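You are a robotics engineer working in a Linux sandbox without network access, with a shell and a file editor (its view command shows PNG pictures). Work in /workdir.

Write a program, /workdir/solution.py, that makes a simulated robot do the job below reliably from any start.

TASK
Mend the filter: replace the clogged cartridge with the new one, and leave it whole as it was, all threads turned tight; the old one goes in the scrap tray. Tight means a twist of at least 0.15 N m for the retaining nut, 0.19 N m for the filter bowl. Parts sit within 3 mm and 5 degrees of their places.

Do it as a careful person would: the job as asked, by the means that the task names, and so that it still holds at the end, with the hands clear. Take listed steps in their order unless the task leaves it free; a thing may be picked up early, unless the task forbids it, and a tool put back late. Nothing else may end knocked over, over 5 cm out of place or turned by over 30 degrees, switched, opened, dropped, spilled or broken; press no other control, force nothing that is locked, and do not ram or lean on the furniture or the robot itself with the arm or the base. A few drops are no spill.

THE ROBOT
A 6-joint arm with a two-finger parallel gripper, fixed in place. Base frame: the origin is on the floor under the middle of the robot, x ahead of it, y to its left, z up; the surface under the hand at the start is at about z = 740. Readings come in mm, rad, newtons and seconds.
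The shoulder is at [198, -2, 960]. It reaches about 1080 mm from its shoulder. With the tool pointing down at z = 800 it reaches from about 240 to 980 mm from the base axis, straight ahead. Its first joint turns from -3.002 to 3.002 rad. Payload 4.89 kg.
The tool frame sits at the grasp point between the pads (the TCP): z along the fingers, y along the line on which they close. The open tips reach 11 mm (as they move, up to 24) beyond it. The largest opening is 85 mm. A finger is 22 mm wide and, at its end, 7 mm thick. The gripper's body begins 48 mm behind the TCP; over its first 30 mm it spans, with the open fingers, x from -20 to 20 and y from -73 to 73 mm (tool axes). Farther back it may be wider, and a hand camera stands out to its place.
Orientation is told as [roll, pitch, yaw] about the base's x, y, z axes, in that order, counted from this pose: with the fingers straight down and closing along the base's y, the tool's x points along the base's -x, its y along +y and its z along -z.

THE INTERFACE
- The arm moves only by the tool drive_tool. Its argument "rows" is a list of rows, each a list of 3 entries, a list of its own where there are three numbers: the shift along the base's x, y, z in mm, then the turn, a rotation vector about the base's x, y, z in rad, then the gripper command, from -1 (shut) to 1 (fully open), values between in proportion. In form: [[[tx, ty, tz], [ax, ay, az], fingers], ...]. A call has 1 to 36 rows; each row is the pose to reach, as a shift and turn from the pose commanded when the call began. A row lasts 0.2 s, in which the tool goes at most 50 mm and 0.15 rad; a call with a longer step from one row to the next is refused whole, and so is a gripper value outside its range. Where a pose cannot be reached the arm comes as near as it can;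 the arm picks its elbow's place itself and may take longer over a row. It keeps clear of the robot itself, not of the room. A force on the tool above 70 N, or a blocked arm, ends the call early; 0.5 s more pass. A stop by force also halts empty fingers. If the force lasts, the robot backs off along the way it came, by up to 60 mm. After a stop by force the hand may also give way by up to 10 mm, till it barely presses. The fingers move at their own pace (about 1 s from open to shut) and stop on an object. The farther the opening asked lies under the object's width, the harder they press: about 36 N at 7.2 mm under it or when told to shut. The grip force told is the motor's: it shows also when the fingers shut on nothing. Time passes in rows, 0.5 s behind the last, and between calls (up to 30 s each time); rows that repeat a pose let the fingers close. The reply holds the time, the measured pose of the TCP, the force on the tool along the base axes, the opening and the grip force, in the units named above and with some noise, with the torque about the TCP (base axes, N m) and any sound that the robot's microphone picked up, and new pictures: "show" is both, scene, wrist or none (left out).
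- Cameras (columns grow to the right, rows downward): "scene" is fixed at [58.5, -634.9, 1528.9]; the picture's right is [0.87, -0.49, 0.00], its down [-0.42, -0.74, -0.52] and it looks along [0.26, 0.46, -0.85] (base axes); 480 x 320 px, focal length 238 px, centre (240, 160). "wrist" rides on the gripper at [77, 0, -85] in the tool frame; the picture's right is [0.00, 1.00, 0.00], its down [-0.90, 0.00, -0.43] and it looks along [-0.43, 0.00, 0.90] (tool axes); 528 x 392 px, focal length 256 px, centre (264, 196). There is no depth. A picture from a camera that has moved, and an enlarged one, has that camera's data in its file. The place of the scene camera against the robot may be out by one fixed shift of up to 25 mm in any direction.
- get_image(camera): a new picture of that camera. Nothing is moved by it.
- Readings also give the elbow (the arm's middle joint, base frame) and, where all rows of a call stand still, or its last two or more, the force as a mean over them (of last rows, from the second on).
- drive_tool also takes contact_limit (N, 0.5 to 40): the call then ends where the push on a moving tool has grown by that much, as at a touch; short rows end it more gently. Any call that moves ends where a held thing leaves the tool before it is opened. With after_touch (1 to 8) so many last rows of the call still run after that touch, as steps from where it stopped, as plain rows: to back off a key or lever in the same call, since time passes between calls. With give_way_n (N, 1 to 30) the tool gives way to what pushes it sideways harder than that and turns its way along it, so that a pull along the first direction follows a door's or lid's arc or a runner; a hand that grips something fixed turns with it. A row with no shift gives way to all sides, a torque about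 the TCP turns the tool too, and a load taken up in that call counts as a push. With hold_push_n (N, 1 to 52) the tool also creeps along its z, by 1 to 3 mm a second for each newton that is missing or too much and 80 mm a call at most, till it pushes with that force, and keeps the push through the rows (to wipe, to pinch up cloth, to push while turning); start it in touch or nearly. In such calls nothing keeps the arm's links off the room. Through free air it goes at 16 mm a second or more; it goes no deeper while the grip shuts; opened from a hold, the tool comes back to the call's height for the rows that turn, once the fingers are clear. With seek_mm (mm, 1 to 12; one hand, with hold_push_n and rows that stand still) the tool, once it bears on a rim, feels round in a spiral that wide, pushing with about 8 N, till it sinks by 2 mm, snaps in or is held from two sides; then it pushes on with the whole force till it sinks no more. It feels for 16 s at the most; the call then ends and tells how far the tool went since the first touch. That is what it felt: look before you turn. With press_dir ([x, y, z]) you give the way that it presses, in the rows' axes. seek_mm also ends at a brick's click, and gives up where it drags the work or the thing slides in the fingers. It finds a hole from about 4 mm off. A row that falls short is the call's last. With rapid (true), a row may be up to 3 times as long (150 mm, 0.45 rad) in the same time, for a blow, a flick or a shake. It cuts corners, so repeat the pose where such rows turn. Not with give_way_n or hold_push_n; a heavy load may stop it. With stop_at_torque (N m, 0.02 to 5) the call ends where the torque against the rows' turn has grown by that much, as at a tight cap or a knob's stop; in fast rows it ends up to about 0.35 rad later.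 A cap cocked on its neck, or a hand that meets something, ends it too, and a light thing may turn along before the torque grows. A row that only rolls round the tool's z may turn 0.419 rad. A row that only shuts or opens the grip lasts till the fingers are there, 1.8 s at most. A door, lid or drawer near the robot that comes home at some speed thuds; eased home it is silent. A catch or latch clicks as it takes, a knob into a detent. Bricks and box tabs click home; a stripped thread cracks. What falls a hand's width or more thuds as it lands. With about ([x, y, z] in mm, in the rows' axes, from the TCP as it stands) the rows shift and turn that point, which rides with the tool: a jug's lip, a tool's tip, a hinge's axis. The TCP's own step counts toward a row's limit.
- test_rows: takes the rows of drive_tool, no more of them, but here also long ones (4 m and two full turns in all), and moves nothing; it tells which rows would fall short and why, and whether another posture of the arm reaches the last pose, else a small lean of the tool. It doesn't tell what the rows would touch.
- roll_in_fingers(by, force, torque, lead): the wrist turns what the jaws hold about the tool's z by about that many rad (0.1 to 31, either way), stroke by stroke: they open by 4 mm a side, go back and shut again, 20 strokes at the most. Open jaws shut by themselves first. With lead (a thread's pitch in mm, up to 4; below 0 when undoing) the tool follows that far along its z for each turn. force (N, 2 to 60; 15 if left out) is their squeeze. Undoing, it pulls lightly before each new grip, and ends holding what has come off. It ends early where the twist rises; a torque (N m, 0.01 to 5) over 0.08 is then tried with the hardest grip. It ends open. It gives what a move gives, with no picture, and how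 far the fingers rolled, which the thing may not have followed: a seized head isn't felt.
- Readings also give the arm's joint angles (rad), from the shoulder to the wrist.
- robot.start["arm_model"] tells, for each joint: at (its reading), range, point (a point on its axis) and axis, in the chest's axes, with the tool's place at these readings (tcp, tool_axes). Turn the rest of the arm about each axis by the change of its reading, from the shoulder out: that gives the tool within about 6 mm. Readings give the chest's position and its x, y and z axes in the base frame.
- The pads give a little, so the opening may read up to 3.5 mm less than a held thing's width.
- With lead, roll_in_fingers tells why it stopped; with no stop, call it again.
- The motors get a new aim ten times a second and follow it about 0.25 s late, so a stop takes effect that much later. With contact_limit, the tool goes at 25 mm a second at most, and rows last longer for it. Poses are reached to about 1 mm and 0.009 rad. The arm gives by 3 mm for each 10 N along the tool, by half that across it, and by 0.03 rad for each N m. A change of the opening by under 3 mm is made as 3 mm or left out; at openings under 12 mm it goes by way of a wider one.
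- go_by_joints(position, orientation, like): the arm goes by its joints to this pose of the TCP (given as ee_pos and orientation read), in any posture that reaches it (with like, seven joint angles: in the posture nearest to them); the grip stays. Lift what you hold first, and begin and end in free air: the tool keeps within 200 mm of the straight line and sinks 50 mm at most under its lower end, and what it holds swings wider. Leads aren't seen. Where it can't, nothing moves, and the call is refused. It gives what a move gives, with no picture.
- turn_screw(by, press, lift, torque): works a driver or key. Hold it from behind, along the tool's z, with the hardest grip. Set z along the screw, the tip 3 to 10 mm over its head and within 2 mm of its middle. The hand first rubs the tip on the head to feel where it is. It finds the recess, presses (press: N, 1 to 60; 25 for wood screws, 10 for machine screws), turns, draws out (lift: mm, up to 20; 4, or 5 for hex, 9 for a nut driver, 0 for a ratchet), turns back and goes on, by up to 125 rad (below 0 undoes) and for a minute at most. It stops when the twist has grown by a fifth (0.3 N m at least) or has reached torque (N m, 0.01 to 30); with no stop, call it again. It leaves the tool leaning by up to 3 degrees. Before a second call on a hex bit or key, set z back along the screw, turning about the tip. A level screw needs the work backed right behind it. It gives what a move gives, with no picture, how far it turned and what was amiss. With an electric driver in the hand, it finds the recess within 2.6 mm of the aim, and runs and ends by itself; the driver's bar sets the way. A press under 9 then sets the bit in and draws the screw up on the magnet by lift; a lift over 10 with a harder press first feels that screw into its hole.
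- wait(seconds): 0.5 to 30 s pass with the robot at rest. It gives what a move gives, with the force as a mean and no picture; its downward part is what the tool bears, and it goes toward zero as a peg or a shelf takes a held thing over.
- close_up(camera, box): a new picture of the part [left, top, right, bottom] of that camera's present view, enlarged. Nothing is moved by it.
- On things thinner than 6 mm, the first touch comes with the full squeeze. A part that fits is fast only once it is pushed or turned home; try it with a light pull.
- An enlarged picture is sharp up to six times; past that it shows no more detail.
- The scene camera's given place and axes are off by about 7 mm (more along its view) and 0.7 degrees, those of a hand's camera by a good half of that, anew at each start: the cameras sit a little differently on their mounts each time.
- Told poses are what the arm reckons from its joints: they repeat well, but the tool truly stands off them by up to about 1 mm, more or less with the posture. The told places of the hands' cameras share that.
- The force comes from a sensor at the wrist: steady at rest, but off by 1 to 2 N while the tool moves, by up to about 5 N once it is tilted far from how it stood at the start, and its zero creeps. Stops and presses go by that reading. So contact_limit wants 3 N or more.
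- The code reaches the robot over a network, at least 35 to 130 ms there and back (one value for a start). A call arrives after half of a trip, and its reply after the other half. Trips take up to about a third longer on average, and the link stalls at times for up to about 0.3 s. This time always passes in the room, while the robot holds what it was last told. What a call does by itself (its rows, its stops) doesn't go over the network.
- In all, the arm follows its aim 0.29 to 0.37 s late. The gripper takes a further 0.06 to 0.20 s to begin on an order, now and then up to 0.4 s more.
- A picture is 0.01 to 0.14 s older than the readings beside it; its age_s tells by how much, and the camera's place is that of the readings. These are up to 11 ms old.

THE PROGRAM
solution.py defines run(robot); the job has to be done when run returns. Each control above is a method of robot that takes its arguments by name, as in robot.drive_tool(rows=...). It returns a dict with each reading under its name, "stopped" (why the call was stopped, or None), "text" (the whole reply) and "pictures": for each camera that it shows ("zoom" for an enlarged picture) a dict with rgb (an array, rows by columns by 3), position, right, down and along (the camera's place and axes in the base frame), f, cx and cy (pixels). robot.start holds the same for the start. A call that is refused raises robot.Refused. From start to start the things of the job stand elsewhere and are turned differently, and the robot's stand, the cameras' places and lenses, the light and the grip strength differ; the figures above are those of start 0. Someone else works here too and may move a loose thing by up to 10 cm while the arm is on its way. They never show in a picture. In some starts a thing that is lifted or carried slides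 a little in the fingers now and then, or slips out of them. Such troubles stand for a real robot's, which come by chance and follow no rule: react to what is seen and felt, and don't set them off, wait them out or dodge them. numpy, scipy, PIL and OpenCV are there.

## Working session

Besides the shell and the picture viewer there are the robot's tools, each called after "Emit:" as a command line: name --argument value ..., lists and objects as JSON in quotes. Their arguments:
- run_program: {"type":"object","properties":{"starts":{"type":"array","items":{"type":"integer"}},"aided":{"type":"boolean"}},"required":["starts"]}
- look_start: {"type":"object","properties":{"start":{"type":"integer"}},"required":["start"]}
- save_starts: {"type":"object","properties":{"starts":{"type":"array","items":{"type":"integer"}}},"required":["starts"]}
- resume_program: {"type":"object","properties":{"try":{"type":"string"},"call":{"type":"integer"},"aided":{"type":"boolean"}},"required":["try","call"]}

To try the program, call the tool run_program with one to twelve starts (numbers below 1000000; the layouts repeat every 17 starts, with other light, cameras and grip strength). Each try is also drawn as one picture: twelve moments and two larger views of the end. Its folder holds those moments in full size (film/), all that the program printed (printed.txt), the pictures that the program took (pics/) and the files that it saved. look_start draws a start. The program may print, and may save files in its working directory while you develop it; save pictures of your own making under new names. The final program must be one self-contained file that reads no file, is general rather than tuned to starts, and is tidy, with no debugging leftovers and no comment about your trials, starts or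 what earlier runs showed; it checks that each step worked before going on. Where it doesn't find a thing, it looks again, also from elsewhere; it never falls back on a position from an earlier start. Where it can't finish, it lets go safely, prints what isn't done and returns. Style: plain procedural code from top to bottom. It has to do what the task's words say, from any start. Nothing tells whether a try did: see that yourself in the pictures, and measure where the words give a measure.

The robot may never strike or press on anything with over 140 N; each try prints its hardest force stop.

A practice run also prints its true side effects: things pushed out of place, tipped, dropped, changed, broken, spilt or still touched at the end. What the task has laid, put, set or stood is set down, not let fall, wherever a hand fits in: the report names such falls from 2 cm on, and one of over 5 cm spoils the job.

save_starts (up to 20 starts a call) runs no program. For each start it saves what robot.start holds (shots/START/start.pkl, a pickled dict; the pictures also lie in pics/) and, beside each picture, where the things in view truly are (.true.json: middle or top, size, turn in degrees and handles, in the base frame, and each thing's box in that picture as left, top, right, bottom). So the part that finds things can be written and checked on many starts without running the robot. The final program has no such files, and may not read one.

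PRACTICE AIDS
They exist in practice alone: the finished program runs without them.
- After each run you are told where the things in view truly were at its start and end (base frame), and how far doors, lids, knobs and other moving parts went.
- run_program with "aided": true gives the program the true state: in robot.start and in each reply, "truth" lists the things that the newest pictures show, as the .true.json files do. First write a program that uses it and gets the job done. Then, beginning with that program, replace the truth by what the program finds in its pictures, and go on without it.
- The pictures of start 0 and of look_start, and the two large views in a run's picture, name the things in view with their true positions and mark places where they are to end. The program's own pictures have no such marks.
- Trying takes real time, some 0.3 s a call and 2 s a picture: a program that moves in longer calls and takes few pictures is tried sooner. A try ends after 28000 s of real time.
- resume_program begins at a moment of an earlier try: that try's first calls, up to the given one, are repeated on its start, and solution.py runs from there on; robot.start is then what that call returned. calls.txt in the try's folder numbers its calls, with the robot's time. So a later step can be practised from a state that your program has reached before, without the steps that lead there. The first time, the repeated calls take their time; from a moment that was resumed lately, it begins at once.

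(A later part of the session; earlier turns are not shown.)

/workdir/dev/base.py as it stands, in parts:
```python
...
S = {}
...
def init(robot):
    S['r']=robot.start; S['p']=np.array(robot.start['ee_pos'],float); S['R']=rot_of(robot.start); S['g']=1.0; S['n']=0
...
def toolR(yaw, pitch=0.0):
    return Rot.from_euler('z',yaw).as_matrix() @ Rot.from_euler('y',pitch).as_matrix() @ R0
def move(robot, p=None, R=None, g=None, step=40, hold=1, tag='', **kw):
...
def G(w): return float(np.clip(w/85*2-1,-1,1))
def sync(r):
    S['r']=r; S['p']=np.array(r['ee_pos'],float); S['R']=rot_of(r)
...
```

Emit:
run_program --starts '[0,1,2,3,5,6]' --aided true

```text
start 0: the program ran to its end; ended at 168 s after 87 calls; force stops 0; side effects: none; picture: runs/010_start0/film.png
truly, at the start (base frame, mm): cartridge middle [485.0, -663.0, 757.0], turned 47.0 degrees; filter bowl middle [620.0, -650.0, 840.0], turned 180.0 degrees; bowl guard middle [620.0, -650.0, 836.0], turned 180.0 degrees; scrap tray top [333.0, -592.0, 744.0], turned 154.0 degrees; scrap tray middle [333.0, -592.0, 752.0], turned 154.0 degrees
truly, at the end (base frame, mm): cartridge middle [485.0, -663.0, 757.0], turned 47.0 degrees; baffle middle [620.0, -650.0, 846.0], turned -180.0 degrees; retaining nut middle [620.0, -650.0, 860.0], turned -180.0 degrees; filter bowl middle [730.0, -519.0, 790.0], turned 116.0 degrees; bowl guard middle [570.0, -430.0, 786.0], turned 180.0 degrees; clogged cartridge middle [620.0, -650.0, 824.0], turned 180.0 degrees; scrap tray top [333.0, -592.0, 744.0], turned 154.0 degrees; leaflet middle [571.0, -900.0, 873.0], turned -172.0 degrees
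ilt 0
carry t 143.4 p [730.5, -519.5, 973.4] o [0.007, 0.001, 2.045] F [-0.4, -0.4, -0.1] T [0.04, -0.06, -0.01] w 44.1 gf 36.0 stop None
lower t 145.2 p [730.0, -520.0, 828.9] o [0.007, 0.003, 2.045] F [0.3, 0.3, 0.1] T [-0.03, 0.05, 0.02] w 44.1 gf 35.6 stop None
   TRUTH filter_bowl_h2 filter bowl [730.0, -520.0, 803.0] rel [  0.    0.  -25.9] yaw 116.0 tilt 0
down t 148.2 p [730.3, -519.1, 815.6] o [0.005, 0.002, 2.046] F [-0.4, 0.1, 0.6] T [-0.01, -0.08, 0.02] w 44.1 gf 36.1 stop stopped in row 10: the force on the tool changed by as much as was asked; the commanded pose now lies on the row's line, as far along as the tool got
 t 149.8 p [730.4, -519.1, 815.6] o [0.007, 0.001, 2.045] F [-0.1, 0.2, 0.3] T [-0.02, -0.02, 0.02] w 65.9 gf 0.1 stop None
 t 151.3 p [730.0, -520.1, 929.9] o [0.005, 0.003, 2.046] F [0.2, 0.2, -0.2] T [-0.01, 0.03, -0.02] w 65.9 gf 0.0 stop None
   TRUTH filter_bowl_parked filter bowl [730.0, -519.0, 790.0] rel [   0.     1.1 -139.9] yaw 116.0 tilt 0
 t 152.7 p [723.1, -529.6, 929.8] o [0.012, 0.006, 2.234] F [0.5, 0.0, 0.4] T [0.01, 0.09, -0.01] w 48.0 gf 0.0 stop None
   TRUTH retaining_nut_on retaining nut [620.0, -650.0, 860.0] rel [-103.1 -120.4  -69.8] yaw -180.0 tilt 0
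 t 154.8 p [723.2, -529.5, 878.4] o [0.011, 0.006, 2.234] F [0.6, 0.3, 0.5] T [-0.04, 0.1, 0.01] w 48.0 gf 0.1 stop None
 t 158.1 p [723.5, -529.2, 878.5] o [0.011, -0.001, 0.661] F [0.2, -0.4, 0.3] T [0.07, 0.03, 0.0] w 48.0 gf 0.1 stop None
roll t 161.0 p [723.5, -529.2, 878.4] o [0.011, -0.001, 0.661] F [0.4, -0.4, 0.5] T [0.06, 0.07, 0.0] w 0.0 gf 23.5 stop the jaws are shut, and hold nothing
0.0 0
   TRUTH retaining_nut_h0 retaining nut [620.0, -650.0, 860.0] rel [-103.5 -120.8  -18.4] yaw -180.0 tilt 0
lift t 163.5 p [722.9, -529.0, 926.5] o [0.011, -0.001, 0.661] F [-0.2, 0.0, -0.2] T [0.01, -0.02, -0.01] w 0.0 gf 24.0 stop None
LOST retaining nut time: 163.5
ee_pos: [722.9, -529.0, 926.5]
orientation: [0.011, -0.001, 0.661]
force: [-0.2, 0.0, -0.2]
ft_torque: [0.01, -0.02, -0.01]
grip_width: 0.0
grasp_force: 24.0
joint angles: [-0.833, 0.965, 0.0, 0.689, 1.644, 1.569, -1.494]
elbow: [299.9, -254.0, 1202.1]
joints allow a turn about the tool's z of: [4.538, -1.571]
chest position: [-0.0, -0.0, 959.9]
chest axes: [[1.0, 0.0, 0.0], [0.0, 1.0, 0.0], [0.0, 0.0, 1.0]]
   TRUTH retaining nut not seen
 t 167.6 p [722.7, -528.9, 999.9] o [0.012, 0.002, 0.662] F [0.4, 0.2, -0.2] T [-0.02, 0.06, -0.01] w 78.4 gf 0.0 stop None
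   TRUTH retaining nut not seen

start 1: the program ran to its end; ended at 803 s after 261 calls; force stops 0; side effects: none; picture: runs/010_start1/film.png
truly, at the start (base frame, mm): cartridge middle [257.0, -619.0, 757.0], turned 70.0 degrees; filter bowl middle [470.0, -700.0, 840.0], turned 180.0 degrees; bowl guard middle [470.0, -700.0, 836.0], turned -180.0 degrees; scrap tray top [264.0, -734.0, 744.0], turned -178.0 degrees
truly, at the end (base frame, mm): cartridge middle [470.0, -700.0, 824.0], turned 70.0 degrees; baffle middle [470.0, -700.0, 846.0], turned -180.0 degrees; filter bowl middle [470.0, -700.0, 840.0], turned -114.0 degrees; bowl guard middle [470.0, -700.0, 837.0], turned 180.0 degrees; clogged cartridge middle [265.0, -734.0, 761.0], turned -180.0 degrees; scrap tray top [264.0, -734.0, 744.0], turned -178.0 degrees; scrap tray middle [264.0, -734.0, 752.0], turned -178.0 degrees; leaflet middle [402.0, -1014.0, 873.0], turned -180.0 degrees
2] T [0.1, 0.13, -0.03] w 64.4 gf 0.1 stop None
   TRUTH r_filter_bowl_done filter bowl [470.0, -700.0, 840.0] rel [  0.3  -0.7 -90.3] yaw -114.0 tilt 0
 t 776.4 p [420.4, -479.4, 940.4] o [0.0, 0.0, -1.569] F [0.8, -0.3, 0.2] T [0.05, 0.11, -0.03] w 85.3 gf 0.1 stop None
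   TRUTH r_bowl_guard_far bowl guard [420.0, -480.0, 786.0] rel [  -0.4   -0.6 -154.4] yaw 180.0 tilt 0
 t 778.0 p [420.4, -479.5, 885.2] o [0.0, 0.0, -1.569] F [0.7, -0.2, 0.7] T [0.01, 0.12, -0.03] w 85.3 gf 0.1 stop None
   TRUTH r_bowl_guard_near bowl guard [420.0, -480.0, 786.0] rel [ -0.4  -0.5 -99.2] yaw 180.0 tilt 0
 t 779.8 p [420.4, -479.4, 885.3] o [0.0, 0.0, -1.569] F [0.6, -0.1, 0.7] T [-0.02, 0.1, -0.02] w 76.3 gf 0.3 stop None
 t 781.4 p [420.4, -479.6, 814.9] o [0.0, 0.0, -1.569] F [0.4, 0.6, 0.5] T [-0.09, 0.06, -0.03] w 76.3 gf 0.0 stop None
grip t 783.8 p [420.3, -479.6, 815.1] o [-0.002, 0.0, -1.569] F [0.3, 0.2, 0.8] T [-0.04, 0.04, -0.03] w 51.3 gf 26.3 stop None
   TRUTH r_bowl_guard_h0 bowl guard [421.0, -480.0, 786.0] rel [  0.7  -0.4 -29.1] yaw 180.0 tilt 0
lift t 786.0 p [420.7, -479.6, 975.8] o [0.0, 0.0, -1.569] F [0.3, 0.3, -0.7] T [-0.06, 0.04, -0.04] w 51.3 gf 26.7 stop None
carry t 788.3 p [470.3, -699.0, 975.1] o [0.0, 0.0, -1.569] F [0.8, 0.1, -0.2] T [0.0, 0.09, -0.04] w 51.3 gf 26.5 stop None
   TRUTH r_bowl_guard_h1 bowl guard [471.0, -700.0, 946.0] rel [  0.7  -1.  -29.1] yaw 180.0 tilt 0
down t 793.0 p [470.1, -700.0, 890.5] o [0.0, 0.0, -1.569] F [-0.2, 0.3, 0.4] T [-0.06, -0.01, -0.02] w 51.3 gf 26.3 stop None
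down t 796.6 p [470.0, -699.8, 866.4] o [0.0, 0.0, -1.569] F [0.7, -0.4, 0.6] T [0.0, 0.08, -0.04] w 51.3 gf 26.8 stop stopped in row 15: the force on the tool changed by as much as was asked; the commanded pose now lies on the row's line, as far along as the tool got
   TRUTH r_bowl_guard_h2 bowl guard [470.0, -700.0, 837.0] rel [  0.   -0.2 -29.4] yaw 180.0 tilt 0
 t 798.5 p [470.0, -699.8, 866.4] o [0.0, 0.0, -1.569] F [0.5, -0.2, 0.5] T [0.01, 0.07, -0.04] w 73.7 gf 0.1 stop None
 t 799.8 p [470.1, -699.9, 930.0] o [0.0, 0.0, -1.569] F [0.0, -0.1, 0.0] T [-0.01, -0.01, -0.02] w 73.7 gf 0.1 stop None
 t 801.0 p [470.1, -700.0, 929.8] o [0.0, 0.0, -1.569] F [-0.2, 0.0, 0.1] T [-0.01, -0.03, -0.04] w 73.7 gf 0.1 stop None
   TRUTH r_bowl_guard_done bowl guard [470.0, -700.0, 837.0] rel [ -0.1   0.  -92.8] yaw 180.0 tilt 0
 t 802.5 p [470.1, -700.2, 999.4] o [0.0, 0.0, -1.569] F [0.8, -0.2, 0.3] T [0.03, 0.12, -0.04] w 73.7 gf 0.1 stop None

start 2: the program ran to its end; ended at 749 s after 252 calls; force stops 0; side effects: none; picture: runs/010_start2/film.png
truly, at the start (base frame, mm): cartridge middle [389.0, -553.0, 757.0], turned 143.0 degrees; filter bowl middle [470.0, -700.0, 840.0], turned 180.0 degrees; bowl guard middle [470.0, -700.0, 836.0], turned 180.0 degrees; scrap tray top [223.0, -675.0, 744.0], turned -147.0 degrees
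truly, at the end (base frame, mm): cartridge middle [470.0, -700.0, 824.0], turned 142.0 degrees; baffle middle [470.0, -700.0, 846.0], turned -180.0 degrees; retaining nut middle [470.0, -700.0, 860.0], turned 58.0 degrees; filter bowl middle [470.0, -700.0, 840.0], turned 90.0 degrees; bowl guard middle [399.0, -396.0, 766.0], turned 79.0 degrees; clogged cartridge middle [223.0, -675.0, 761.0], turned -180.0 degrees; scrap tray top [223.0, -675.0, 744.0], turned -147.0 degrees; scrap tray middle [223.0, -675.0, 752.0], turned -147.0 degrees
e twist at the wrist rose to the torque asked for
15.411 7
 t 730.5 p [469.8, -700.1, 864.5] o [0.002, 0.004, -2.299] F [-0.6, 0.5, 0.6] T [-0.06, -0.08, -0.01] w 64.7 gf 0.0 stop None
 t 731.9 p [469.8, -699.9, 930.5] o [0.002, 0.004, -2.299] F [0.5, -0.5, 1.1] T [0.08, 0.08, -0.01] w 64.7 gf 0.1 stop None
 t 734.0 p [469.7, -700.2, 930.4] o [0.002, 0.002, -1.571] F [-0.3, -0.3, 0.6] T [0.06, -0.05, 0.01] w 64.7 gf 0.0 stop None
   TRUTH r_filter_bowl_done filter bowl [470.0, -700.0, 840.0] rel [  0.3   0.2 -90.4] yaw 90.0 tilt 0
 t 736.2 p [430.5, -469.6, 940.0] o [0.0, 0.0, -1.571] F [-0.1, -1.1, 1.3] T [0.18, -0.03, 0.01] w 84.8 gf 0.2 stop None
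   TRUTH r_bowl_guard_far bowl guard [430.0, -470.0, 786.0] rel [  -0.5   -0.4 -154. ] yaw 180.0 tilt 0
 t 737.8 p [430.7, -470.1, 885.2] o [0.0, 0.0, -1.571] F [0.0, -0.4, 1.1] T [0.08, -0.02, 0.01] w 84.8 gf 0.0 stop None
   TRUTH r_bowl_guard_near bowl guard [369.0, -456.0, 786.0] rel [-61.7  14.1 -99.2] yaw 180.0 tilt 0
 t 739.5 p [369.4, -455.7, 885.2] o [0.0, 0.0, -1.571] F [0.0, 0.8, 1.3] T [-0.1, -0.01, -0.01] w 76.0 gf 0.0 stop None
 t 741.1 p [369.3, -456.0, 815.1] o [0.0, 0.0, -1.571] F [-0.3, 0.8, 0.8] T [-0.08, -0.08, 0.01] w 76.0 gf 0.0 stop None
grip t 743.5 p [369.3, -456.0, 815.3] o [0.0, 0.0, -1.571] F [-0.4, 0.7, 1.0] T [-0.1, -0.06, 0.0] w 51.2 gf 30.7 stop None
   TRUTH r_bowl_guard_h0 bowl guard [369.0, -456.0, 786.0] rel [ -0.3   0.  -29.3] yaw 180.0 tilt 0
lift t 745.5 p [369.3, -455.2, 975.4] o [0.002, -0.004, -1.571] F [-0.3, 0.7, 0.5] T [-0.07, -0.03, -0.01] w 36.4 gf 0.7 stop stopped in row 5: the held thing left the tool; the commanded pose is now the measured one
LOST bowl guard time: 745.5
ee_pos: [369.3, -455.2, 975.4]
orientation: [0.002, -0.004, -1.571]
force: [-0.3, 0.7, 0.5]
ft_torque: [-0.07, -0.03, -0.01]
grip_width: 36.4
grasp_force: 0.7
joint angles: [-1.22, 0.18, 0.0, 1.815, 1.997, 1.571, 0.351]
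elbow: [92.9, -68.9, 1377.9]
joints allow a turn about the tool's z of: [2.618, -3.316]
chest position: [-0.0, 0.0, 960.2]
chest axes: [[1.0, 0.0, 0.0], [0.0, 1.0, 0.0], [0.0, 0.0, 1.0]]
stopped in row 5: the held thing left the tool; the commanded pose is now the measured one
   TRUTH lost bowl guard [399.0, -396.0, 766.0] rel [  29.7   59.2 -209.4] yaw 79.0 tilt 90
 t 749.2 p [369.2, -455.2, 1000.0] o [0.002, -0.004, -1.571] F [0.2, 0.1, 0.1] T [0.0, 0.03, 0.01] w 62.8 gf 0.0 stop None
   TRUTH lost2 bowl guard [399.0, -396.0, 766.0] rel [  29.8   59.2 -234. ] yaw 79.0 tilt 90

start 3: the program ran to its end; ended at 187 s after 88 calls; force stops 0; side effects: none; picture: runs/010_start3/film.png
truly, at the start (base frame, mm): cartridge middle [438.0, -584.0, 757.0], turned 170.0 degrees; bowl guard middle [620.0, -650.0, 836.0], turned 180.0 degrees; scrap tray top [405.0, -698.0, 744.0], turned 162.0 degrees
truly, at the end (base frame, mm): cartridge middle [438.0, -584.0, 757.0], turned 170.0 degrees; filter bowl middle [730.0, -518.0, 790.0], turned -56.0 degrees; bowl guard middle [571.0, -430.0, 786.0], turned 180.0 degrees; leaflet middle [626.0, -892.0, 873.0], turned 177.0 degrees
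lt 1
carry t 163.1 p [730.5, -519.0, 973.7] o [0.0, -0.011, 2.042] F [-0.3, 0.4, -0.3] T [-0.07, -0.04, 0.01] w 44.1 gf 36.1 stop None
lower t 164.9 p [730.4, -519.6, 828.7] o [0.0, -0.009, 2.042] F [0.1, 0.7, -0.5] T [-0.1, 0.01, 0.02] w 43.7 gf 34.7 stop None
   TRUTH filter_bowl_h2 filter bowl [731.0, -519.0, 803.0] rel [  0.6   0.6 -25.7] yaw -56.0 tilt 1
down t 167.6 p [730.3, -518.9, 816.4] o [0.0, -0.009, 2.042] F [-0.3, 0.7, 0.7] T [-0.11, -0.04, 0.02] w 43.7 gf 35.6 stop stopped in row 9: the force on the tool changed by as much as was asked; the commanded pose now lies on the row's line, as far along as the tool got
 t 169.1 p [730.3, -518.9, 816.4] o [0.0, -0.009, 2.042] F [-0.4, 0.6, 0.5] T [-0.1, -0.07, 0.02] w 66.5 gf 0.0 stop None
 t 170.7 p [730.0, -520.5, 930.1] o [0.0, -0.009, 2.042] F [-0.4, 0.1, -0.3] T [-0.01, -0.06, -0.01] w 66.5 gf 0.0 stop None
   TRUTH filter_bowl_parked filter bowl [730.0, -518.0, 790.0] rel [   0.     2.5 -140.1] yaw -56.0 tilt 0
 t 171.9 p [723.4, -529.6, 930.1] o [0.0, -0.009, 2.229] F [-0.1, 0.7, -0.2] T [-0.1, -0.02, 0.0] w 48.3 gf 0.0 stop None
   TRUTH retaining_nut_on retaining nut [620.0, -650.0, 860.0] rel [-103.4 -120.4  -70.1] yaw -180.0 tilt 0
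 t 174.0 p [722.8, -529.0, 878.4] o [0.0, -0.009, 2.229] F [0.0, 0.7, 0.2] T [-0.11, 0.0, 0.01] w 48.3 gf 0.1 stop None
 t 177.3 p [722.9, -529.2, 878.2] o [0.002, -0.011, 0.662] F [-0.2, 0.8, 0.0] T [-0.13, -0.03, 0.02] w 48.3 gf 0.0 stop None
roll t 180.3 p [722.9, -529.2, 878.2] o [0.002, -0.011, 0.662] F [-0.1, 0.9, 0.1] T [-0.13, -0.02, 0.01] w 0.0 gf 29.9 stop the jaws are shut, and hold nothing
0.0 0
   TRUTH retaining_nut_h0 retaining nut [620.0, -650.0, 860.0] rel [-102.9 -120.8  -18.2] yaw -180.0 tilt 0
lift t 182.6 p [723.0, -529.1, 926.0] o [0.002, -0.011, 0.662] F [-0.3, 0.1, -0.4] T [-0.02, -0.04, -0.01] w 0.0 gf 29.6 stop None
LOST retaining nut time: 182.6
ee_pos: [723.0, -529.1, 926.0]
orientation: [0.002, -0.011, 0.662]
force: [-0.3, 0.1, -0.4]
ft_torque: [-0.02, -0.04, -0.01]
grip_width: 0.0
grasp_force: 29.6
joint angles: [-0.836, 0.956, 0.0, 0.709, 1.663, 1.56, -1.497]
elbow: [297.9, -253.0, 1205.0]
joints allow a turn about the tool's z of: [4.538, -1.571]
chest position: [-0.1, -0.1, 960.1]
chest axes: [[1.0, 0.0, 0.0], [0.0, 1.0, 0.0], [0.0, 0.0, 1.0]]
   TRUTH retaining nut not seen
 t 186.6 p [723.4, -529.4, 1000.4] o [0.002, -0.011, 0.662] F [0.3, 0.1, -0.1] T [-0.03, 0.04, 0.01] w 74.1 gf 0.1 stop None
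   TRUTH retaining nut not seen

start 5: the program ran to its end; ended at 446 s after 172 calls; force stops 0; side effects: none; picture: runs/010_start5/film.png
truly, at the start (base frame, mm): cartridge middle [536.0, 321.0, 757.0], turned 111.0 degrees; filter bowl middle [600.0, 470.0, 840.0], turned -90.0 degrees; bowl guard middle [600.0, 470.0, 836.0], turned -90.0 degrees; scrap tray top [614.0, 193.0, 744.0], turned 64.0 degrees
truly, at the end (base frame, mm): cartridge middle [600.0, 470.0, 824.0], turned 111.0 degrees; baffle middle [437.0, 525.0, 745.0], turned -88.0 degrees; retaining nut middle [470.0, 580.0, 748.0], turned 179.0 degrees; filter bowl middle [461.0, 370.0, 790.0], turned 0.0 degrees; bowl guard middle [380.0, 520.0, 786.0], turned -90.0 degrees; clogged cartridge middle [614.0, 193.0, 761.0], turned -90.0 degrees; scrap tray top [614.0, 193.0, 744.0], turned 64.0 degrees; scrap tray middle [614.0, 193.0, 752.0], turned 64.0 degrees; leaflet middle [889.0, 502.0, 873.0], turned -86.0 degrees
o [0.004, -0.003, 0.003] F [-0.2, -0.2, 0.4] T [-0.01, -0.02, 0.02] w 26.4 gf 28.3 stop None
down t 426.2 p [599.8, 469.9, 845.1] o [0.004, -0.003, 0.003] F [0.4, 0.4, 1.0] T [-0.07, 0.05, 0.01] w 26.4 gf 28.5 stop stopped in row 16: the force on the tool changed by as much as was asked; the commanded pose now lies on the row's line, as far along as the tool got
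   TRUTH r_cartridge_h2 cartridge [600.0, 470.0, 824.0] rel [  0.2   0.1 -21.1] yaw 111.0 tilt 0
 t 428.2 p [599.8, 469.9, 845.1] o [0.004, -0.003, 0.003] F [-0.1, 0.4, 0.3] T [-0.06, 0.0, 0.0] w 49.7 gf 0.1 stop None
 t 429.9 p [599.8, 469.6, 930.0] o [0.004, -0.003, 0.003] F [-0.6, 0.3, 0.3] T [-0.04, -0.09, -0.02] w 49.7 gf 0.1 stop None
 t 431.1 p [599.9, 469.7, 929.7] o [0.004, -0.003, 0.003] F [-0.8, 0.5, -0.3] T [-0.07, -0.12, -0.02] w 49.7 gf 0.0 stop None
   TRUTH r_cartridge_done cartridge [600.0, 470.0, 824.0] rel [ 1.000e-01  3.000e-01 -1.057e+02] yaw 111.0 tilt 0
 t 432.9 p [469.8, 469.7, 940.3] o [-0.002, 0.0, 0.003] F [1.3, 0.2, 0.8] T [-0.03, 0.18, -0.03] w 85.2 gf 0.0 stop None
   TRUTH r_baffle_far baffle [470.0, 470.0, 745.0] rel [   0.2    0.3 -195.3] yaw -90.0 tilt 0
 t 434.9 p [470.1, 470.1, 838.2] o [-0.004, 0.002, 0.003] F [0.1, 0.0, 0.3] T [-0.01, 0.03, 0.01] w 85.2 gf 0.0 stop None
   TRUTH r_baffle_near baffle [470.0, 470.0, 745.0] rel [ -0.1  -0.1 -93.2] yaw -90.0 tilt 0
 t 437.2 p [470.2, 470.1, 838.3] o [-0.002, 0.002, 0.003] F [0.0, 0.3, 0.5] T [-0.05, 0.03, 0.01] w 50.4 gf 0.1 stop None
 t 438.7 p [469.8, 470.7, 768.6] o [-0.004, 0.002, 0.003] F [0.2, 0.0, 0.4] T [0.01, 0.05, 0.02] w 50.4 gf 0.1 stop None
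grip t 440.5 p [469.8, 469.4, 768.7] o [-0.002, 0.002, 0.003] F [0.7, 0.5, 0.6] T [-0.07, 0.11, 0.01] w 0.0 gf 22.8 stop None
LOST baffle time: 440.5
ee_pos: [469.8, 469.4, 768.7]
orientation: [-0.002, 0.002, 0.003]
force: [0.7, 0.5, 0.6]
mean force: [0.24, 0.3, 0.63]
ft_torque: [-0.07, 0.11, 0.01]
grip_width: 0.0
grasp_force: 22.8
joint angles: [0.637, 0.627, 0.0, 1.789, 2.414, 1.573, 0.634]
elbow: [255.9, 154.1, 1304.0]
joints allow a turn about the tool's z of: [2.269, -3.665]
chest position: [0.2, 0.1, 960.2]
chest axes: [[1.0, 0.0, 0.0], [0.0, 1.0, 0.0], [0.0, 0.0, 1.0]]
   TRUTH lost baffle [437.0, 525.0, 745.0] rel [-32.8  55.6 -23.7] yaw -88.0 tilt 0
 t 445.4 p [469.5, 469.9, 999.5] o [0.0, -0.002, 0.003] F [-1.1, 0.7, -0.6] T [-0.1, -0.16, -0.01] w 85.2 gf 0.0 stop None
   TRUTH lost2 baffle [437.0, 525.0, 745.0] rel [ -32.5   55.1 -254.5] yaw -88.0 tilt 0

start 6: the program ran to its end; ended at 165 s after 87 calls; force stops 0; side effects: none; picture: runs/010_start6/film.png
truly, at the start (base frame, mm): cartridge middle [480.0, 388.0, 757.0], turned -19.0 degrees; filter bowl middle [600.0, 570.0, 840.0], turned -90.0 degrees; bowl guard middle [600.0, 570.0, 836.0], turned -90.0 degrees; scrap tray top [618.0, 234.0, 744.0], turned 17.0 degrees; scrap tray middle [618.0, 234.0, 752.0], turned 17.0 degrees
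truly, at the end (base frame, mm): cartridge middle [480.0, 388.0, 757.0], turned -19.0 degrees; baffle middle [600.0, 570.0, 846.0], turned -90.0 degrees; retaining nut middle [600.0, 570.0, 860.0], turned -90.0 degrees; filter bowl middle [439.0, 471.0, 790.0], turned -148.0 degrees; bowl guard middle [380.0, 620.0, 786.0], turned -90.0 degrees; clogged cartridge middle [600.0, 570.0, 824.0], turned -90.0 degrees; scrap tray top [618.0, 234.0, 744.0], turned 17.0 degrees; scrap tray middle [618.0, 234.0, 752.0], turned 17.0 degrees
0 gf 27.9 stop None
   TRUTH filter_bowl_h1 filter bowl [598.0, 571.0, 947.0] rel [ -0.4  -0.5 -25.9] yaw -148.0 tilt 1
carry t 141.1 p [438.2, 471.3, 972.9] o [0.007, 0.014, -2.582] F [0.4, 0.2, -0.9] T [-0.03, 0.05, 0.0] w 44.0 gf 27.0 stop None
lower t 142.8 p [438.6, 471.2, 828.3] o [0.007, 0.016, -2.582] F [0.4, -0.1, -0.3] T [0.04, 0.03, 0.01] w 44.0 gf 27.5 stop None
   TRUTH filter_bowl_h2 filter bowl [439.0, 471.0, 803.0] rel [  0.4  -0.2 -25.3] yaw -148.0 tilt 1
down t 145.6 p [438.6, 471.5, 815.8] o [0.007, 0.014, -2.582] F [0.3, 0.0, 0.3] T [0.05, 0.03, 0.0] w 44.0 gf 27.8 stop stopped in row 9: the force on the tool changed by as much as was asked; the commanded pose now lies on the row's line, as far along as the tool got
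 t 147.2 p [438.5, 471.5, 815.8] o [0.007, 0.014, -2.582] F [0.3, -0.1, 0.1] T [0.01, 0.04, 0.01] w 66.0 gf 0.1 stop None
 t 148.7 p [440.2, 469.9, 929.8] o [0.007, 0.016, -2.582] F [0.3, 0.0, -0.8] T [0.0, 0.03, 0.0] w 66.0 gf 0.0 stop None
   TRUTH filter_bowl_parked filter bowl [439.0, 471.0, 790.0] rel [  -1.2    1.1 -139.8] yaw -148.0 tilt 0
 t 150.3 p [441.7, 472.2, 929.7] o [0.007, 0.014, -2.552] F [0.4, -0.4, -0.5] T [0.05, 0.06, 0.0] w 47.9 gf 0.1 stop None
   TRUTH retaining nut not seen
 t 152.3 p [441.3, 471.9, 878.0] o [0.007, 0.016, -2.552] F [0.5, -0.1, 0.3] T [0.01, 0.06, 0.01] w 47.9 gf 0.0 stop None
 t 155.6 p [441.8, 472.1, 877.9] o [0.009, 0.014, 2.164] F [-0.2, 0.1, 0.0] T [-0.01, -0.03, 0.01] w 47.9 gf 0.1 stop None
roll t 158.4 p [441.8, 472.0, 878.2] o [0.009, 0.014, 2.164] F [0.2, -0.2, 0.0] T [0.03, 0.02, 0.01] w 0.0 gf 22.7 stop the jaws are shut, and hold nothing
0.0 0
   TRUTH retaining nut not seen
lift t 160.8 p [441.5, 472.0, 926.5] o [0.009, 0.014, 2.164] F [0.0, 0.4, -0.6] T [-0.06, -0.02, 0.01] w 0.0 gf 22.7 stop None
LOST retaining nut time: 160.8
ee_pos: [441.5, 472.0, 926.5]
orientation: [0.009, 0.014, 2.164]
force: [0.0, 0.4, -0.6]
ft_torque: [-0.06, -0.02, 0.01]
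grip_width: 0.0
grasp_force: 22.7
joint angles: [0.674, 0.363, 0.0, 1.707, 2.061, 1.585, -1.491]
elbow: [174.2, 100.1, 1357.0]
joints allow a turn about the tool's z of: [4.538, -1.571]
chest position: [0.1, -0.0, 959.9]
chest axes: [[1.0, 0.0, 0.0], [0.0, 1.0, 0.0], [0.0, 0.0, 1.0]]
   TRUTH retaining nut not seen
 t 164.7 p [441.2, 471.6, 1000.3] o [0.007, 0.014, 2.164] F [0.3, -0.4, 0.0] T [0.07, 0.04, 0.0] w 78.4 gf 0.1 stop None
   TRUTH lost2 retaining nut [600.0, 570.0, 860.0] rel [ 158.8   98.4 -140.3] yaw -90.0 tilt 0
```

```bash
cd /workdir/runs; for s in 1 2; do echo == $s; grep -E "TRUTH.*_h[012]|^roll|^touch|^[-0-9.]+ [0-9]+$" 010_start$s/printed.txt | sed -E 's/ F \[.*w / w /; s/TRUTH //; s/stopped in row.*//' | cut -c1-150; done; grep -h "^touch" 010_start*/printed.txt | cut -c1-50
```

```text
== 1
touch t 31.0 p [469.7, -699.8, 905.1] o [0.002, 0.0, -1.571] w lies on the row's line, as far along as the tool got
   bowl_guard_h0 bowl guard [470.0, -700.0, 836.0] rel [  0.3   0.4 -29.6] yaw 180.0 tilt 0
   bowl_guard_h1 bowl guard [470.0, -699.0, 946.0] rel [ -0.3   1.  -29. ] yaw 180.0 tilt 0
   bowl_guard_h2 bowl guard [421.0, -480.0, 801.0] rel [  0.6   0.5 -28.9] yaw 180.0 tilt 0
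roll t 137.2 p [469.8, -699.0, 871.6] o [0.007, -0.012, 1.389] w 65.2 gf 0.1 stop None
-17.104 6
roll t 183.4 p [470.3, -702.1, 874.3] o [0.005, 0.012, -1.218] w 65.5 gf 0.0 stop it turns too hard, or the strokes slip, at about 0.77 N m
-3.142 4
   filter_bowl_h0 filter bowl [470.0, -700.0, 845.0] rel [ -0.3   2.1 -29.3] yaw 80.0 tilt 0
   filter_bowl_h1 filter bowl [471.0, -701.0, 935.0] rel [  0.6   1.5 -37.7] yaw 60.0 tilt 1
   filter_bowl_h2 filter bowl [581.0, -569.0, 790.0] rel [  0.6   1.3 -38.2] yaw 60.0 tilt 1
roll t 274.3 p [469.7, -700.1, 881.0] o [-0.007, -0.005, 1.384] w 34.5 gf 0.1 stop None
-17.104 6
roll t 337.4 p [469.7, -700.3, 883.4] o [0.003, -0.009, 1.382] w 34.5 gf 0.1 stop None
-12.566 5
roll t 383.9 p [469.4, -700.2, 890.6] o [0.005, -0.005, 1.377] w 22.0 gf 26.2 stop it has come off its thread and is still held
-9.425 4
   retaining_nut_h0 retaining nut [470.0, -700.0, 872.0] rel [  0.6   0.2 -18.6] yaw -116.0 tilt 1
   retaining_nut_h1 retaining nut [469.0, -700.0, 907.0] rel [  0.   -0.2 -18.9] yaw 76.0 tilt 0
   retaining_nut_h2 retaining nut [360.0, -570.0, 762.0] rel [ -0.1   0.  -19.2] yaw 76.0 tilt 0
   baffle_h0 baffle [470.0, -700.0, 847.0] rel [  0.5  -0.5 -22.9] yaw -180.0 tilt 0
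   baffle_h1 baffle [470.0, -700.0, 905.0] rel [  0.7  -0.6 -23.5] yaw -180.0 tilt 0
   baffle_h2 baffle [470.0, -570.0, 760.0] rel [  0.5  -0.3 -23.4] yaw -180.0 tilt 0
   clogged_cartridge_h0 clogged cartridge [470.0, -700.0, 824.0] rel [  0.2  -0.1 -21.5] yaw -180.0 tilt 0
   clogged_cartridge_h1 clogged cartridge [470.0, -700.0, 917.0] rel [  0.2  -0.1 -21. ] yaw -180.0 tilt 0
   clogged_cartridge_h2 clogged cartridge [265.0, -734.0, 776.0] rel [  0.6  -0.7 -20.9] yaw -180.0 tilt 0
   r_cartridge_h0 cartridge [257.0, -619.0, 757.0] rel [  0.   -0.2 -21.1] yaw 70.0 tilt 0
   r_cartridge_h1 cartridge [470.0, -700.0, 917.0] rel [  0.2  -0.2 -21.1] yaw 70.0 tilt 0
   r_cartridge_h2 cartridge [470.0, -700.0, 824.0] rel [  0.4  -0.1 -20.9] yaw 70.0 tilt 0
   r_baffle_h0 baffle [470.0, -570.0, 746.0] rel [  0.1   0.  -22.6] yaw -180.0 tilt 0
   r_baffle_h1 baffle [470.0, -700.0, 905.0] rel [  0.1  -0.3 -23.1] yaw -180.0 tilt 0
   r_baffle_h2 baffle [470.0, -700.0, 847.0] rel [  0.3  -0.2 -22.6] yaw -180.0 tilt 0
   r_retaining_nut_h0 retaining nut [360.0, -570.0, 749.0] rel [ -0.1   0.1 -17.4] yaw 76.0 tilt 0
   r_retaining_nut_h1 retaining nut [470.0, -700.0, 908.0] rel [ -0.3  -0.2 -18.4] yaw 76.0 tilt 0
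   r_retaining_nut_h2 retaining nut [470.0, -700.0, 866.0] rel [  0.3  -0.1 -18.1] yaw 76.0 tilt 0
roll t 582.6 p [469.8, -699.8, 882.8] o [0.005, -0.014, 2.448] w 34.5 gf 0.1 stop None
19.548 7
roll t 645.8 p [469.7, -699.7, 881.6] o [0.005, -0.013, 2.447] w 34.5 gf 0.1 stop None
15.708 6
roll t 670.6 p [470.0, -699.8, 881.7] o [-0.007, -0.009, -2.698] w 34.5 gf 0.2 stop the twist at the wrist rose to the torque asked for
2.217 3
   r_filter_bowl_h0 filter bowl [580.0, -569.0, 790.0] rel [ -0.2   0.1 -23.1] yaw 60.0 tilt 0
   r_filter_bowl_h1 filter bowl [470.0, -700.0, 950.0] rel [ -0.1  -0.4 -22.8] yaw 60.0 tilt 0
   r_filter_bowl_h2 filter bowl [470.0, -700.0, 845.0] rel [  0.4  -0.2 -23.3] yaw 60.0 tilt 0
roll t 769.7 p [469.8, -699.9, 864.6] o [-0.005, 0.012, -2.171] w 64.4 gf 0.0 stop the twist at the wrist rose to the torque asked for
15.411 7
   r_bowl_guard_h0 bowl guard [421.0, -480.0, 786.0] rel [  0.7  -0.4 -29.1] yaw 180.0 tilt 0
   r_bowl_guard_h1 bowl guard [471.0, -700.0, 946.0] rel [  0.7  -1.  -29.1] yaw 180.0 tilt 0
   r_bowl_guard_h2 bowl guard [470.0, -700.0, 837.0] rel [  0.   -0.2 -29.4] yaw 180.0 tilt 0
== 2
touch t 30.1 p [469.9, -700.2, 905.6] o [0.0, 0.002, -1.573] w lies on the row's line, as far along as the tool got
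   bowl_guard_h0 bowl guard [470.0, -700.0, 836.0] rel [ -0.1   0.2 -29.6] yaw -180.0 tilt 0
   bowl_guard_h1 bowl guard [470.0, -700.0, 946.0] rel [  0.3  -0.3 -28.8] yaw 180.0 tilt 0
   bowl_guard_h2 bowl guard [430.0, -470.0, 801.0] rel [  0.2   0.1 -29. ] yaw 180.0 tilt 0
roll t 134.1 p [470.5, -699.4, 875.8] o [0.003, 0.011, 1.391] w 43.9 gf 30.5 stop it has come off its thread and is still held
-17.104 6
   filter_bowl_h0 filter bowl [470.0, -700.0, 850.0] rel [ -0.5  -0.6 -25.8] yaw 79.0 tilt 0
   filter_bowl_h1 filter bowl [470.0, -699.0, 948.0] rel [ -0.2   0.4 -25. ] yaw -91.0 tilt 1
   filter_bowl_h2 filter bowl [530.0, -480.0, 803.0] rel [ -0.1   0.2 -25.3] yaw -91.0 tilt 1
roll t 231.2 p [470.0, -700.2, 882.1] o [-0.005, -0.009, 1.386] w 34.8 gf 0.1 stop None
-17.104 6
roll t 295.4 p [470.2, -700.1, 884.9] o [0.007, -0.005, 1.382] w 34.8 gf 0.0 stop None
-12.566 5
roll t 342.4 p [470.1, -700.4, 891.1] o [0.002, -0.002, 1.384] w 22.8 gf 30.8 stop it has come off its thread and is still held
-9.425 4
   retaining_nut_h0 retaining nut [470.0, -700.0, 872.0] rel [ -0.1   0.4 -19.1] yaw -103.0 tilt 1
   retaining_nut_h1 retaining nut [470.0, -700.0, 907.0] rel [  0.3   0.5 -19.2] yaw 88.0 tilt 1
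   retaining_nut_h2 retaining nut [590.0, -570.0, 762.0] rel [ -0.2  -0.1 -19.8] yaw 88.0 tilt 1
   baffle_h0 baffle [470.0, -700.0, 846.0] rel [  0.2   0.4 -23.7] yaw -180.0 tilt 0
   baffle_h1 baffle [470.0, -700.0, 905.0] rel [  0.1   0.4 -23.6] yaw -180.0 tilt 0
   baffle_h2 baffle [480.0, -570.0, 760.0] rel [  0.1   0.3 -23.4] yaw -180.0 tilt 0
   clogged_cartridge_h0 clogged cartridge [470.0, -700.0, 824.0] rel [  0.1  -0.3 -21.6] yaw -180.0 tilt 0
   clogged_cartridge_h1 clogged cartridge [470.0, -700.0, 916.0] rel [ -0.1  -0.5 -21.8] yaw -180.0 tilt 0
   clogged_cartridge_h2 clogged cartridge [223.0, -675.0, 776.0] rel [  0.4  -0.3 -21.4] yaw -180.0 tilt 0
   r_cartridge_h0 cartridge [389.0, -553.0, 757.0] rel [  0.   -0.4 -20.7] yaw 143.0 tilt 0
   r_cartridge_h1 cartridge [470.0, -700.0, 917.0] rel [  0.2  -0.3 -20.9] yaw 143.0 tilt 0
   r_cartridge_h2 cartridge [470.0, -701.0, 826.0] rel [  0.   -1.  -21.2] yaw 142.0 tilt 0
   r_baffle_h0 baffle [480.0, -570.0, 746.0] rel [  0.    0.2 -22.5] yaw -180.0 tilt 0
   r_baffle_h1 baffle [470.0, -700.0, 905.0] rel [ -0.2   0.3 -23.6] yaw -180.0 tilt 0
   r_baffle_h2 baffle [470.0, -700.0, 847.0] rel [ -0.1   0.2 -22.5] yaw -180.0 tilt 0
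   r_retaining_nut_h0 retaining nut [590.0, -570.0, 749.0] rel [  0.1   0.1 -17.1] yaw 88.0 tilt 1
   r_retaining_nut_h1 retaining nut [470.0, -700.0, 908.0] rel [  0.4   0.4 -17.7] yaw 88.0 tilt 1
   r_retaining_nut_h2 retaining nut [470.0, -700.0, 866.0] rel [ -0.1   0.3 -18.1] yaw 88.0 tilt 0
roll t 540.2 p [470.2, -700.2, 883.1] o [0.01, 0.005, 2.456] w 34.8 gf 0.1 stop None
19.548 7
roll t 602.6 p [469.9, -699.9, 881.5] o [-0.003, 0.005, 2.458] w 34.8 gf 0.1 stop None
15.708 6
roll t 628.6 p [470.1, -700.0, 881.4] o [-0.002, 0.008, -3.11] w 34.8 gf 0.2 stop it turns too hard, or the strokes slip, at about 0.29 N m
2.443 3
   r_filter_bowl_h0 filter bowl [530.0, -480.0, 790.0] rel [  0.4   0.  -23.3] yaw -91.0 tilt 0
   r_filter_bowl_h1 filter bowl [470.0, -701.0, 949.0] rel [  0.3  -1.1 -23.4] yaw -91.0 tilt 0
   r_filter_bowl_h2 filter bowl [470.0, -700.0, 845.0] rel [ -0.2  -0.4 -23.6] yaw -97.0 tilt 0
roll t 729.4 p [469.8, -700.1, 864.5] o [0.002, 0.004, -2.299] w 64.7 gf 0.0 stop the twist at the wrist rose to the torque asked for
15.411 7
   r_bowl_guard_h0 bowl guard [369.0, -456.0, 786.0] rel [ -0.3   0.  -29.3] yaw 180.0 tilt 0
touch t 31.6 p [620.1, -650.2, 905.4] o [0.0, 0.00
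touch t 31.0 p [469.7, -699.8, 905.1] o [0.002, 0.
touch t 30.1 p [469.9, -700.2, 905.6] o [0.0, 0.00
touch t 31.5 p [619.9, -650.3, 904.9] o [0.0, -0.0
touch t 30.8 p [600.1, 470.3, 904.9] o [0.0, 0.0, 
touch t 28.6 p [599.7, 570.0, 905.3] o [0.0, 0.003
```

```bash
cd /workdir; grep -n roll runs/010_start1/calls.txt; cat >> dev/base.py <<'E'
LOG=open('log.txt','w')
def log(*a): print(*a,file=LOG,flush=True)
def brief(r, tag=''):
    log(tag, 't',r['time'],'p',r['ee_pos'],'o',r['orientation'],'F',r['force'],'T',r['ft_torque'],'w',r['grip_width'],'gf',r['grasp_force'],'stop',(r['stopped'] or '')[:60], [ (k,r[k]) for k in r if 'sound' in k or 'hear' in k])
def yawto(robot,yaw,cur,p=None,g=None):
    n=int(np.ceil(abs(yaw-cur)/1.5))
    for k in range(1,n+1): move(robot,p,toolR(cur+(yaw-cur)*k/n),g)
E
cat dev/base.py > solution.py; cat >> solution.py <<'E'
def run(robot):
    init(robot); S['g']=G(35)
    X,Y=470,-700
    y=2.447
    yawto(robot,0.0,y-2*np.pi,[X,Y,879.5])
    move(robot,g=-1,tag='grip')
    y=0
    for i in range(32):
        y-=0.1
        r=move(robot,R=toolR(y),hold=2)
        print(round(y,2),r['orientation'][2],r['ft_torque'][2],r['force'][2],end=' | ')
    print(r['text'][-300:])
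E
```

```text
59:59 137.2 s roll_in_fingers
60:60 183.4 s roll_in_fingers
81:81 274.3 s roll_in_fingers
82:82 337.4 s roll_in_fingers
83:83 383.9 s roll_in_fingers
205:205 582.6 s roll_in_fingers
206:206 645.8 s roll_in_fingers
207:207 670.6 s roll_in_fingers
233:233 769.7 s roll_in_fingers
```

Emit:
resume_program --try "010_start1" --call 206

```text
start 1: the program ran to its end; ended at 700 s after 36 calls; force stops 0; side effects: af nut is still touched; picture: runs/011_start1/film.png
truly, at the start (base frame, mm): cartridge middle [257.0, -619.0, 757.0], turned 70.0 degrees; filter bowl middle [470.0, -700.0, 840.0], turned 180.0 degrees; bowl guard middle [470.0, -700.0, 836.0], turned -180.0 degrees; scrap tray top [264.0, -734.0, 744.0], turned -178.0 degrees
truly, at the end (base frame, mm): cartridge middle [470.0, -700.0, 824.0], turned 70.0 degrees; baffle middle [470.0, -700.0, 846.0], turned 180.0 degrees; retaining nut middle [470.0, -700.0, 860.0], turned 45.0 degrees; filter bowl middle [580.0, -569.0, 790.0], turned 60.0 degrees; bowl guard middle [420.0, -480.0, 786.0], turned 180.0 degrees; clogged cartridge middle [265.0, -734.0, 761.0], turned -180.0 degrees; scrap tray top [264.0, -734.0, 744.0], turned -178.0 degrees; scrap tray middle [264.0, -734.0, 752.0], turned -178.0 degrees; leaflet middle [402.0, -1014.0, 873.0], turned -180.0 degrees
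-0.1 -0.101 0.0 0.5 | -0.2 -0.204 -0.01 0.8 | -0.3 -0.302 -0.01 -0.1 | -0.4 -0.396 -0.03 0.9 | -0.5 -0.498 -0.01 0.4 | -0.6 -0.599 0.0 0.0 | -0.7 -0.7 -0.01 0.1 | -0.8 -0.801 -0.03 0.5 | -0.9 -0.897 -0.03 0.5 | -1.0 -1.0 -0.02 0.0 | -1.1 -1.101 -0.02 0.4 | -1.2 -1.201 -0.02 0.1 | -1.3 -1.302 -0.01 -0.1 | -1.4 -1.4 -0.03 0.1 | -1.5 -1.499 -0.01 0.4 | -1.6 -1.599 -0.01 0.3 | -1.7 -1.7 -0.02 0.3 | -1.8 -1.799 -0.02 -0.2 | -1.9 -1.901 0.0 0.4 | -2.0 -2.002 -0.02 0.3 | -2.1 -2.098 -0.01 0.0 | -2.2 -2.199 -0.01 0.6 | -2.3 -2.3 0.03 1.1 | -2.4 -2.401 0.03 0.5 | -2.5 -2.499 0.01 1.0 | -2.6 -2.601 0.0 1.9 | -2.7 -2.7 0.05 0.4 | -2.8 -2.794 0.04 0.0 | -2.9 -2.899 0.16 0.2 | -3.0 -2.993 0.1 1.7 | -3.1 -3.095 0.2 0.2 | -3.2 3.086 0.12 0.6 | grip_width: 22.3
grasp_force: 26.4
joint angles: [-1.206, 0.871, 0.0, 0.991, 1.859, 1.573, 1.99]
elbow: [182.0, -301.1, 1234.1]
joints allow a turn about the tool's z of: [1.047, -5.061]
chest position: [-0.0, -0.3, 960.1]
chest axes: [[1.0, 0.0, -0.0001], [0.0, 1.0, 0.0001], [0.0001, -0.0001, 1.0]]
```

```bash
cd /workdir; cat dev/base.py > solution.py; cat >> solution.py <<'E'
def nut(robot,n='retaining nut'):
    return [t['yaw'] for t in robot.get_image(camera='wrist')['truth'] if t['name']==n]
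def run(robot):
    init(robot); S['g']=G(35)
    X,Y=470,-700
    y=2.447
    yawto(robot,0.0,y-2*np.pi,[X,Y,879.5])
    move(robot,g=-1,tag='grip')
    yawto(robot,-2.0,0.0)
    print(nut(robot))
    for tq in (0.06,0.1,0.15,0.2,0.25,0.3,0.4,0.6,1.0):
        move(robot,g=G(35)); yawto(robot,-1.0,-1.5,[X,Y,879]); move(robot,g=-1)
        r=robot.drive_tool(rows=[[[0,0,0],[0,0,-0.03*k],-1] for k in range(1,37)],stop_at_torque=tq); sync(r)
        print(tq,'turned',round(-1-r['orientation'][2],3),r['ft_torque'][2],r['stopped'],nut(robot), [k for k in r if k not in robot.start])
    print(r['text'][-200:])
E
```

```text
(no output)
```

Emit:
resume_program --try "010_start1" --call 206 --aided true

```text
start 1: the program ran to its end; ended at 751 s after 52 calls; force stops 0; side effects: af nut is still touched; picture: runs/012_start1/film.png
truly, at the start (base frame, mm): cartridge middle [257.0, -619.0, 757.0], turned 70.0 degrees; filter bowl middle [470.0, -700.0, 840.0], turned 180.0 degrees; bowl guard middle [470.0, -700.0, 836.0], turned -180.0 degrees; scrap tray top [264.0, -734.0, 744.0], turned -178.0 degrees
truly, at the end (base frame, mm): cartridge middle [470.0, -700.0, 824.0], turned 70.0 degrees; baffle middle [470.0, -700.0, 846.0], turned 180.0 degrees; retaining nut middle [470.0, -700.0, 860.0], turned 35.0 degrees; filter bowl middle [580.0, -569.0, 790.0], turned 60.0 degrees; bowl guard middle [420.0, -480.0, 786.0], turned 180.0 degrees; clogged cartridge middle [265.0, -734.0, 761.0], turned -180.0 degrees; scrap tray top [264.0, -734.0, 744.0], turned -178.0 degrees; scrap tray middle [264.0, -734.0, 752.0], turned -178.0 degrees; leaflet middle [402.0, -1014.0, 873.0], turned -180.0 degrees
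[101.0]
0.06 turned 0.192 -0.01 stopped in row 8: the torque grew by the amount asked; the commanded pose is now the measured one [90.0] ["joints allow a turn about the tool's z of", 'stopped in row 8']
0.1 turned 0.304 -0.08 stopped in row 11: the torque grew by the amount asked; the commanded pose is now the measured one [73.0] ["joints allow a turn about the tool's z of", 'stopped in row 11']
0.15 turned 0.08 -0.11 stopped in row 4: the torque grew by the amount asked; the commanded pose is now the measured one [69.0] ["joints allow a turn about the tool's z of", 'stopped in row 4']
0.2 turned 0.304 -0.14 stopped in row 11: the torque grew by the amount asked; the commanded pose is now the measured one [58.0] ["joints allow a turn about the tool's z of", 'stopped in row 11']
0.25 turned 0.038 -0.2 stopped in row 3: the torque grew by the amount asked; the commanded pose is now the measured one [56.0] ["joints allow a turn about the tool's z of", 'stopped in row 3']
0.3 turned 0.574 -0.12 stopped in row 21: the torque grew by the amount asked; the commanded pose is now the measured one [47.0] ["joints allow a turn about the tool's z of", 'stopped in row 21']
0.4 turned 0.17 -0.2 stopped in row 8: the torque grew by the amount asked; the commanded pose is now the measured one [41.0] ["joints allow a turn about the tool's z of", 'stopped in row 8']
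0.6 turned 1.06 0.14 None [37.0] ["joints allow a turn about the tool's z of"]
1.0 turned 1.08 0.14 None [35.0] ["joints allow a turn about the tool's z of"]
873]
elbow: [182.0, -302.0, 1234.0]
joints allow a turn about the tool's z of: [2.094, -3.84]
chest position: [-0.1, -0.2, 960.1]
chest axes: [[1.0, 0.0, 0.0001], [0.0, 1.0, 0.0], [-0.0001, 0.0, 1.0]]
```

```bash
cd /workdir; tail -3 runs/009_start10/calls.txt; cat dev/base.py > solution.py; cat >> solution.py <<'E'
def nut(robot,n='retaining nut'):
    return [(t['yaw'],t['centre'][2]) for t in robot.get_image(camera='wrist')['truth'] if t['name']==n]
def extra(r): return r['text'].split('chest axes')[1].split('\n',1)[1].replace('\n','; ')
def run(robot):
    init(robot); S['g']=G(35)
    X,Y=600,470
    move(robot,[X,Y,878.5],toolR(1.5))
    print(nut(robot))
    for tq in (0.3,0.4,0.5,0.7,1.0):
        move(robot,[X,Y,878.5],toolR(1.5),G(35))
        r=robot.roll_in_fingers(by=3,force=20,torque=tq,lead=1); sync(r)
        print(tq,extra(r),nut(robot))
    move(robot,[X,Y,930],toolR(0),1)
    move(robot,[470,519,930])
    move(robot,[470,519,813]); move(robot,g=-1)
    move(robot,[470,519,970]); move(robot,[X,Y,970],hold=2);move(robot,[X,Y,900],step=10)
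    move(robot,[X,Y,860],step=2,contact_limit=5); move(robot,g=G(60)); print(S['p'])
    z=867
    for tq in (0.2,0.2,0.2,0.2,0.2,0.2,0.25,0.3,0.4,0.5,0.7,1.0,1.5):
        move(robot,[X,Y,max(z,862)],toolR(2.1),G(60)); z-=1
        r=robot.roll_in_fingers(by=3.1,force=20,torque=tq,lead=2); sync(r)
        print(tq,extra(r)[15:],nut(robot,'filter bowl'))
        yawto(robot,1.0,r['orientation'][2])
E
```

```text
162 652.9 s get_image
163 692.6 s roll_in_fingers
164 692.7 s get_image
```

Emit:
resume_program --try "009_start10" --call 163 --aided true

```text
start 10: the program ran to its end; ended at 1031 s after 83 calls; force stops 0; side effects: none; picture: runs/013_start10/film.png
truly, at the start (base frame, mm): cartridge middle [569.0, 335.0, 757.0], turned 138.0 degrees; filter bowl middle [600.0, 470.0, 840.0], turned -90.0 degrees; bowl guard middle [600.0, 470.0, 836.0], turned -90.0 degrees; scrap tray top [722.0, 150.0, 744.0], turned -99.0 degrees
truly, at the end (base frame, mm): cartridge middle [600.0, 470.0, 824.0], turned 138.0 degrees; baffle middle [532.0, 374.0, 745.0], turned -91.0 degrees; retaining nut middle [600.0, 470.0, 860.0], turned -92.0 degrees; filter bowl middle [600.0, 470.0, 840.0], turned -100.0 degrees; bowl guard middle [470.0, 620.0, 786.0], turned -90.0 degrees; clogged cartridge middle [722.0, 150.0, 761.0], turned -90.0 degrees; scrap tray top [722.0, 150.0, 744.0], turned -99.0 degrees; leaflet middle [787.0, 580.0, 873.0], turned -100.0 degrees; scrap tray middle [722.0, 150.0, 752.0], turned -99.0 degrees
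[(-89.0, 860.0)]
0.3 fingers rolled: 0.209; strokes: 2; stopped: the twist at the wrist rose to the torque asked for [(-89.0, 860.0)]
0.4 fingers rolled: 0.209; strokes: 2; stopped: the twist at the wrist rose to the torque asked for [(-87.0, 860.0)]
0.5 fingers rolled: 3.002; strokes: 2 [(-92.0, 860.0)]
0.7 fingers rolled: 3.002; strokes: 2 [(-92.0, 860.0)]
1.0 fingers rolled: 3.002; strokes: 2 [(-92.0, 860.0)]
[600.9 469.7 868.5]
0.2  3.107; strokes: 2 [(-96.0, 844.0)]
0.2  3.107; strokes: 2 [(86.0, 843.0)]
0.2  3.107; strokes: 2 [(-91.0, 842.0)]
0.2  3.107; strokes: 2 [(91.0, 841.0)]
0.2  2.182; strokes: 3; stopped: the twist at the wrist rose to the torque asked for [(-87.0, 840.0)]
0.2  0.0; strokes: 2; stopped: the twist at the wrist rose to the torque asked for [(-90.0, 840.0)]
0.25  0.0; strokes: 2; stopped: the twist at the wrist rose to the torque asked for [(-94.0, 840.0)]
0.3  0.0; strokes: 2; stopped: the twist at the wrist rose to the torque asked for [(-97.0, 840.0)]
0.4  0.0; strokes: 2; stopped: the twist at the wrist rose to the torque asked for [(-97.0, 840.0)]
0.5  0.0; strokes: 2; stopped: the twist at the wrist rose to the torque asked for [(-97.0, 840.0)]
0.7  0.192; strokes: 2; stopped: the twist at the wrist rose to the torque asked for [(-97.0, 840.0)]
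1.0  0.297; strokes: 2; stopped: the twist at the wrist rose to the torque asked for [(-99.0, 840.0)]
1.5  3.107; strokes: 2 [(-100.0, 840.0)]
```

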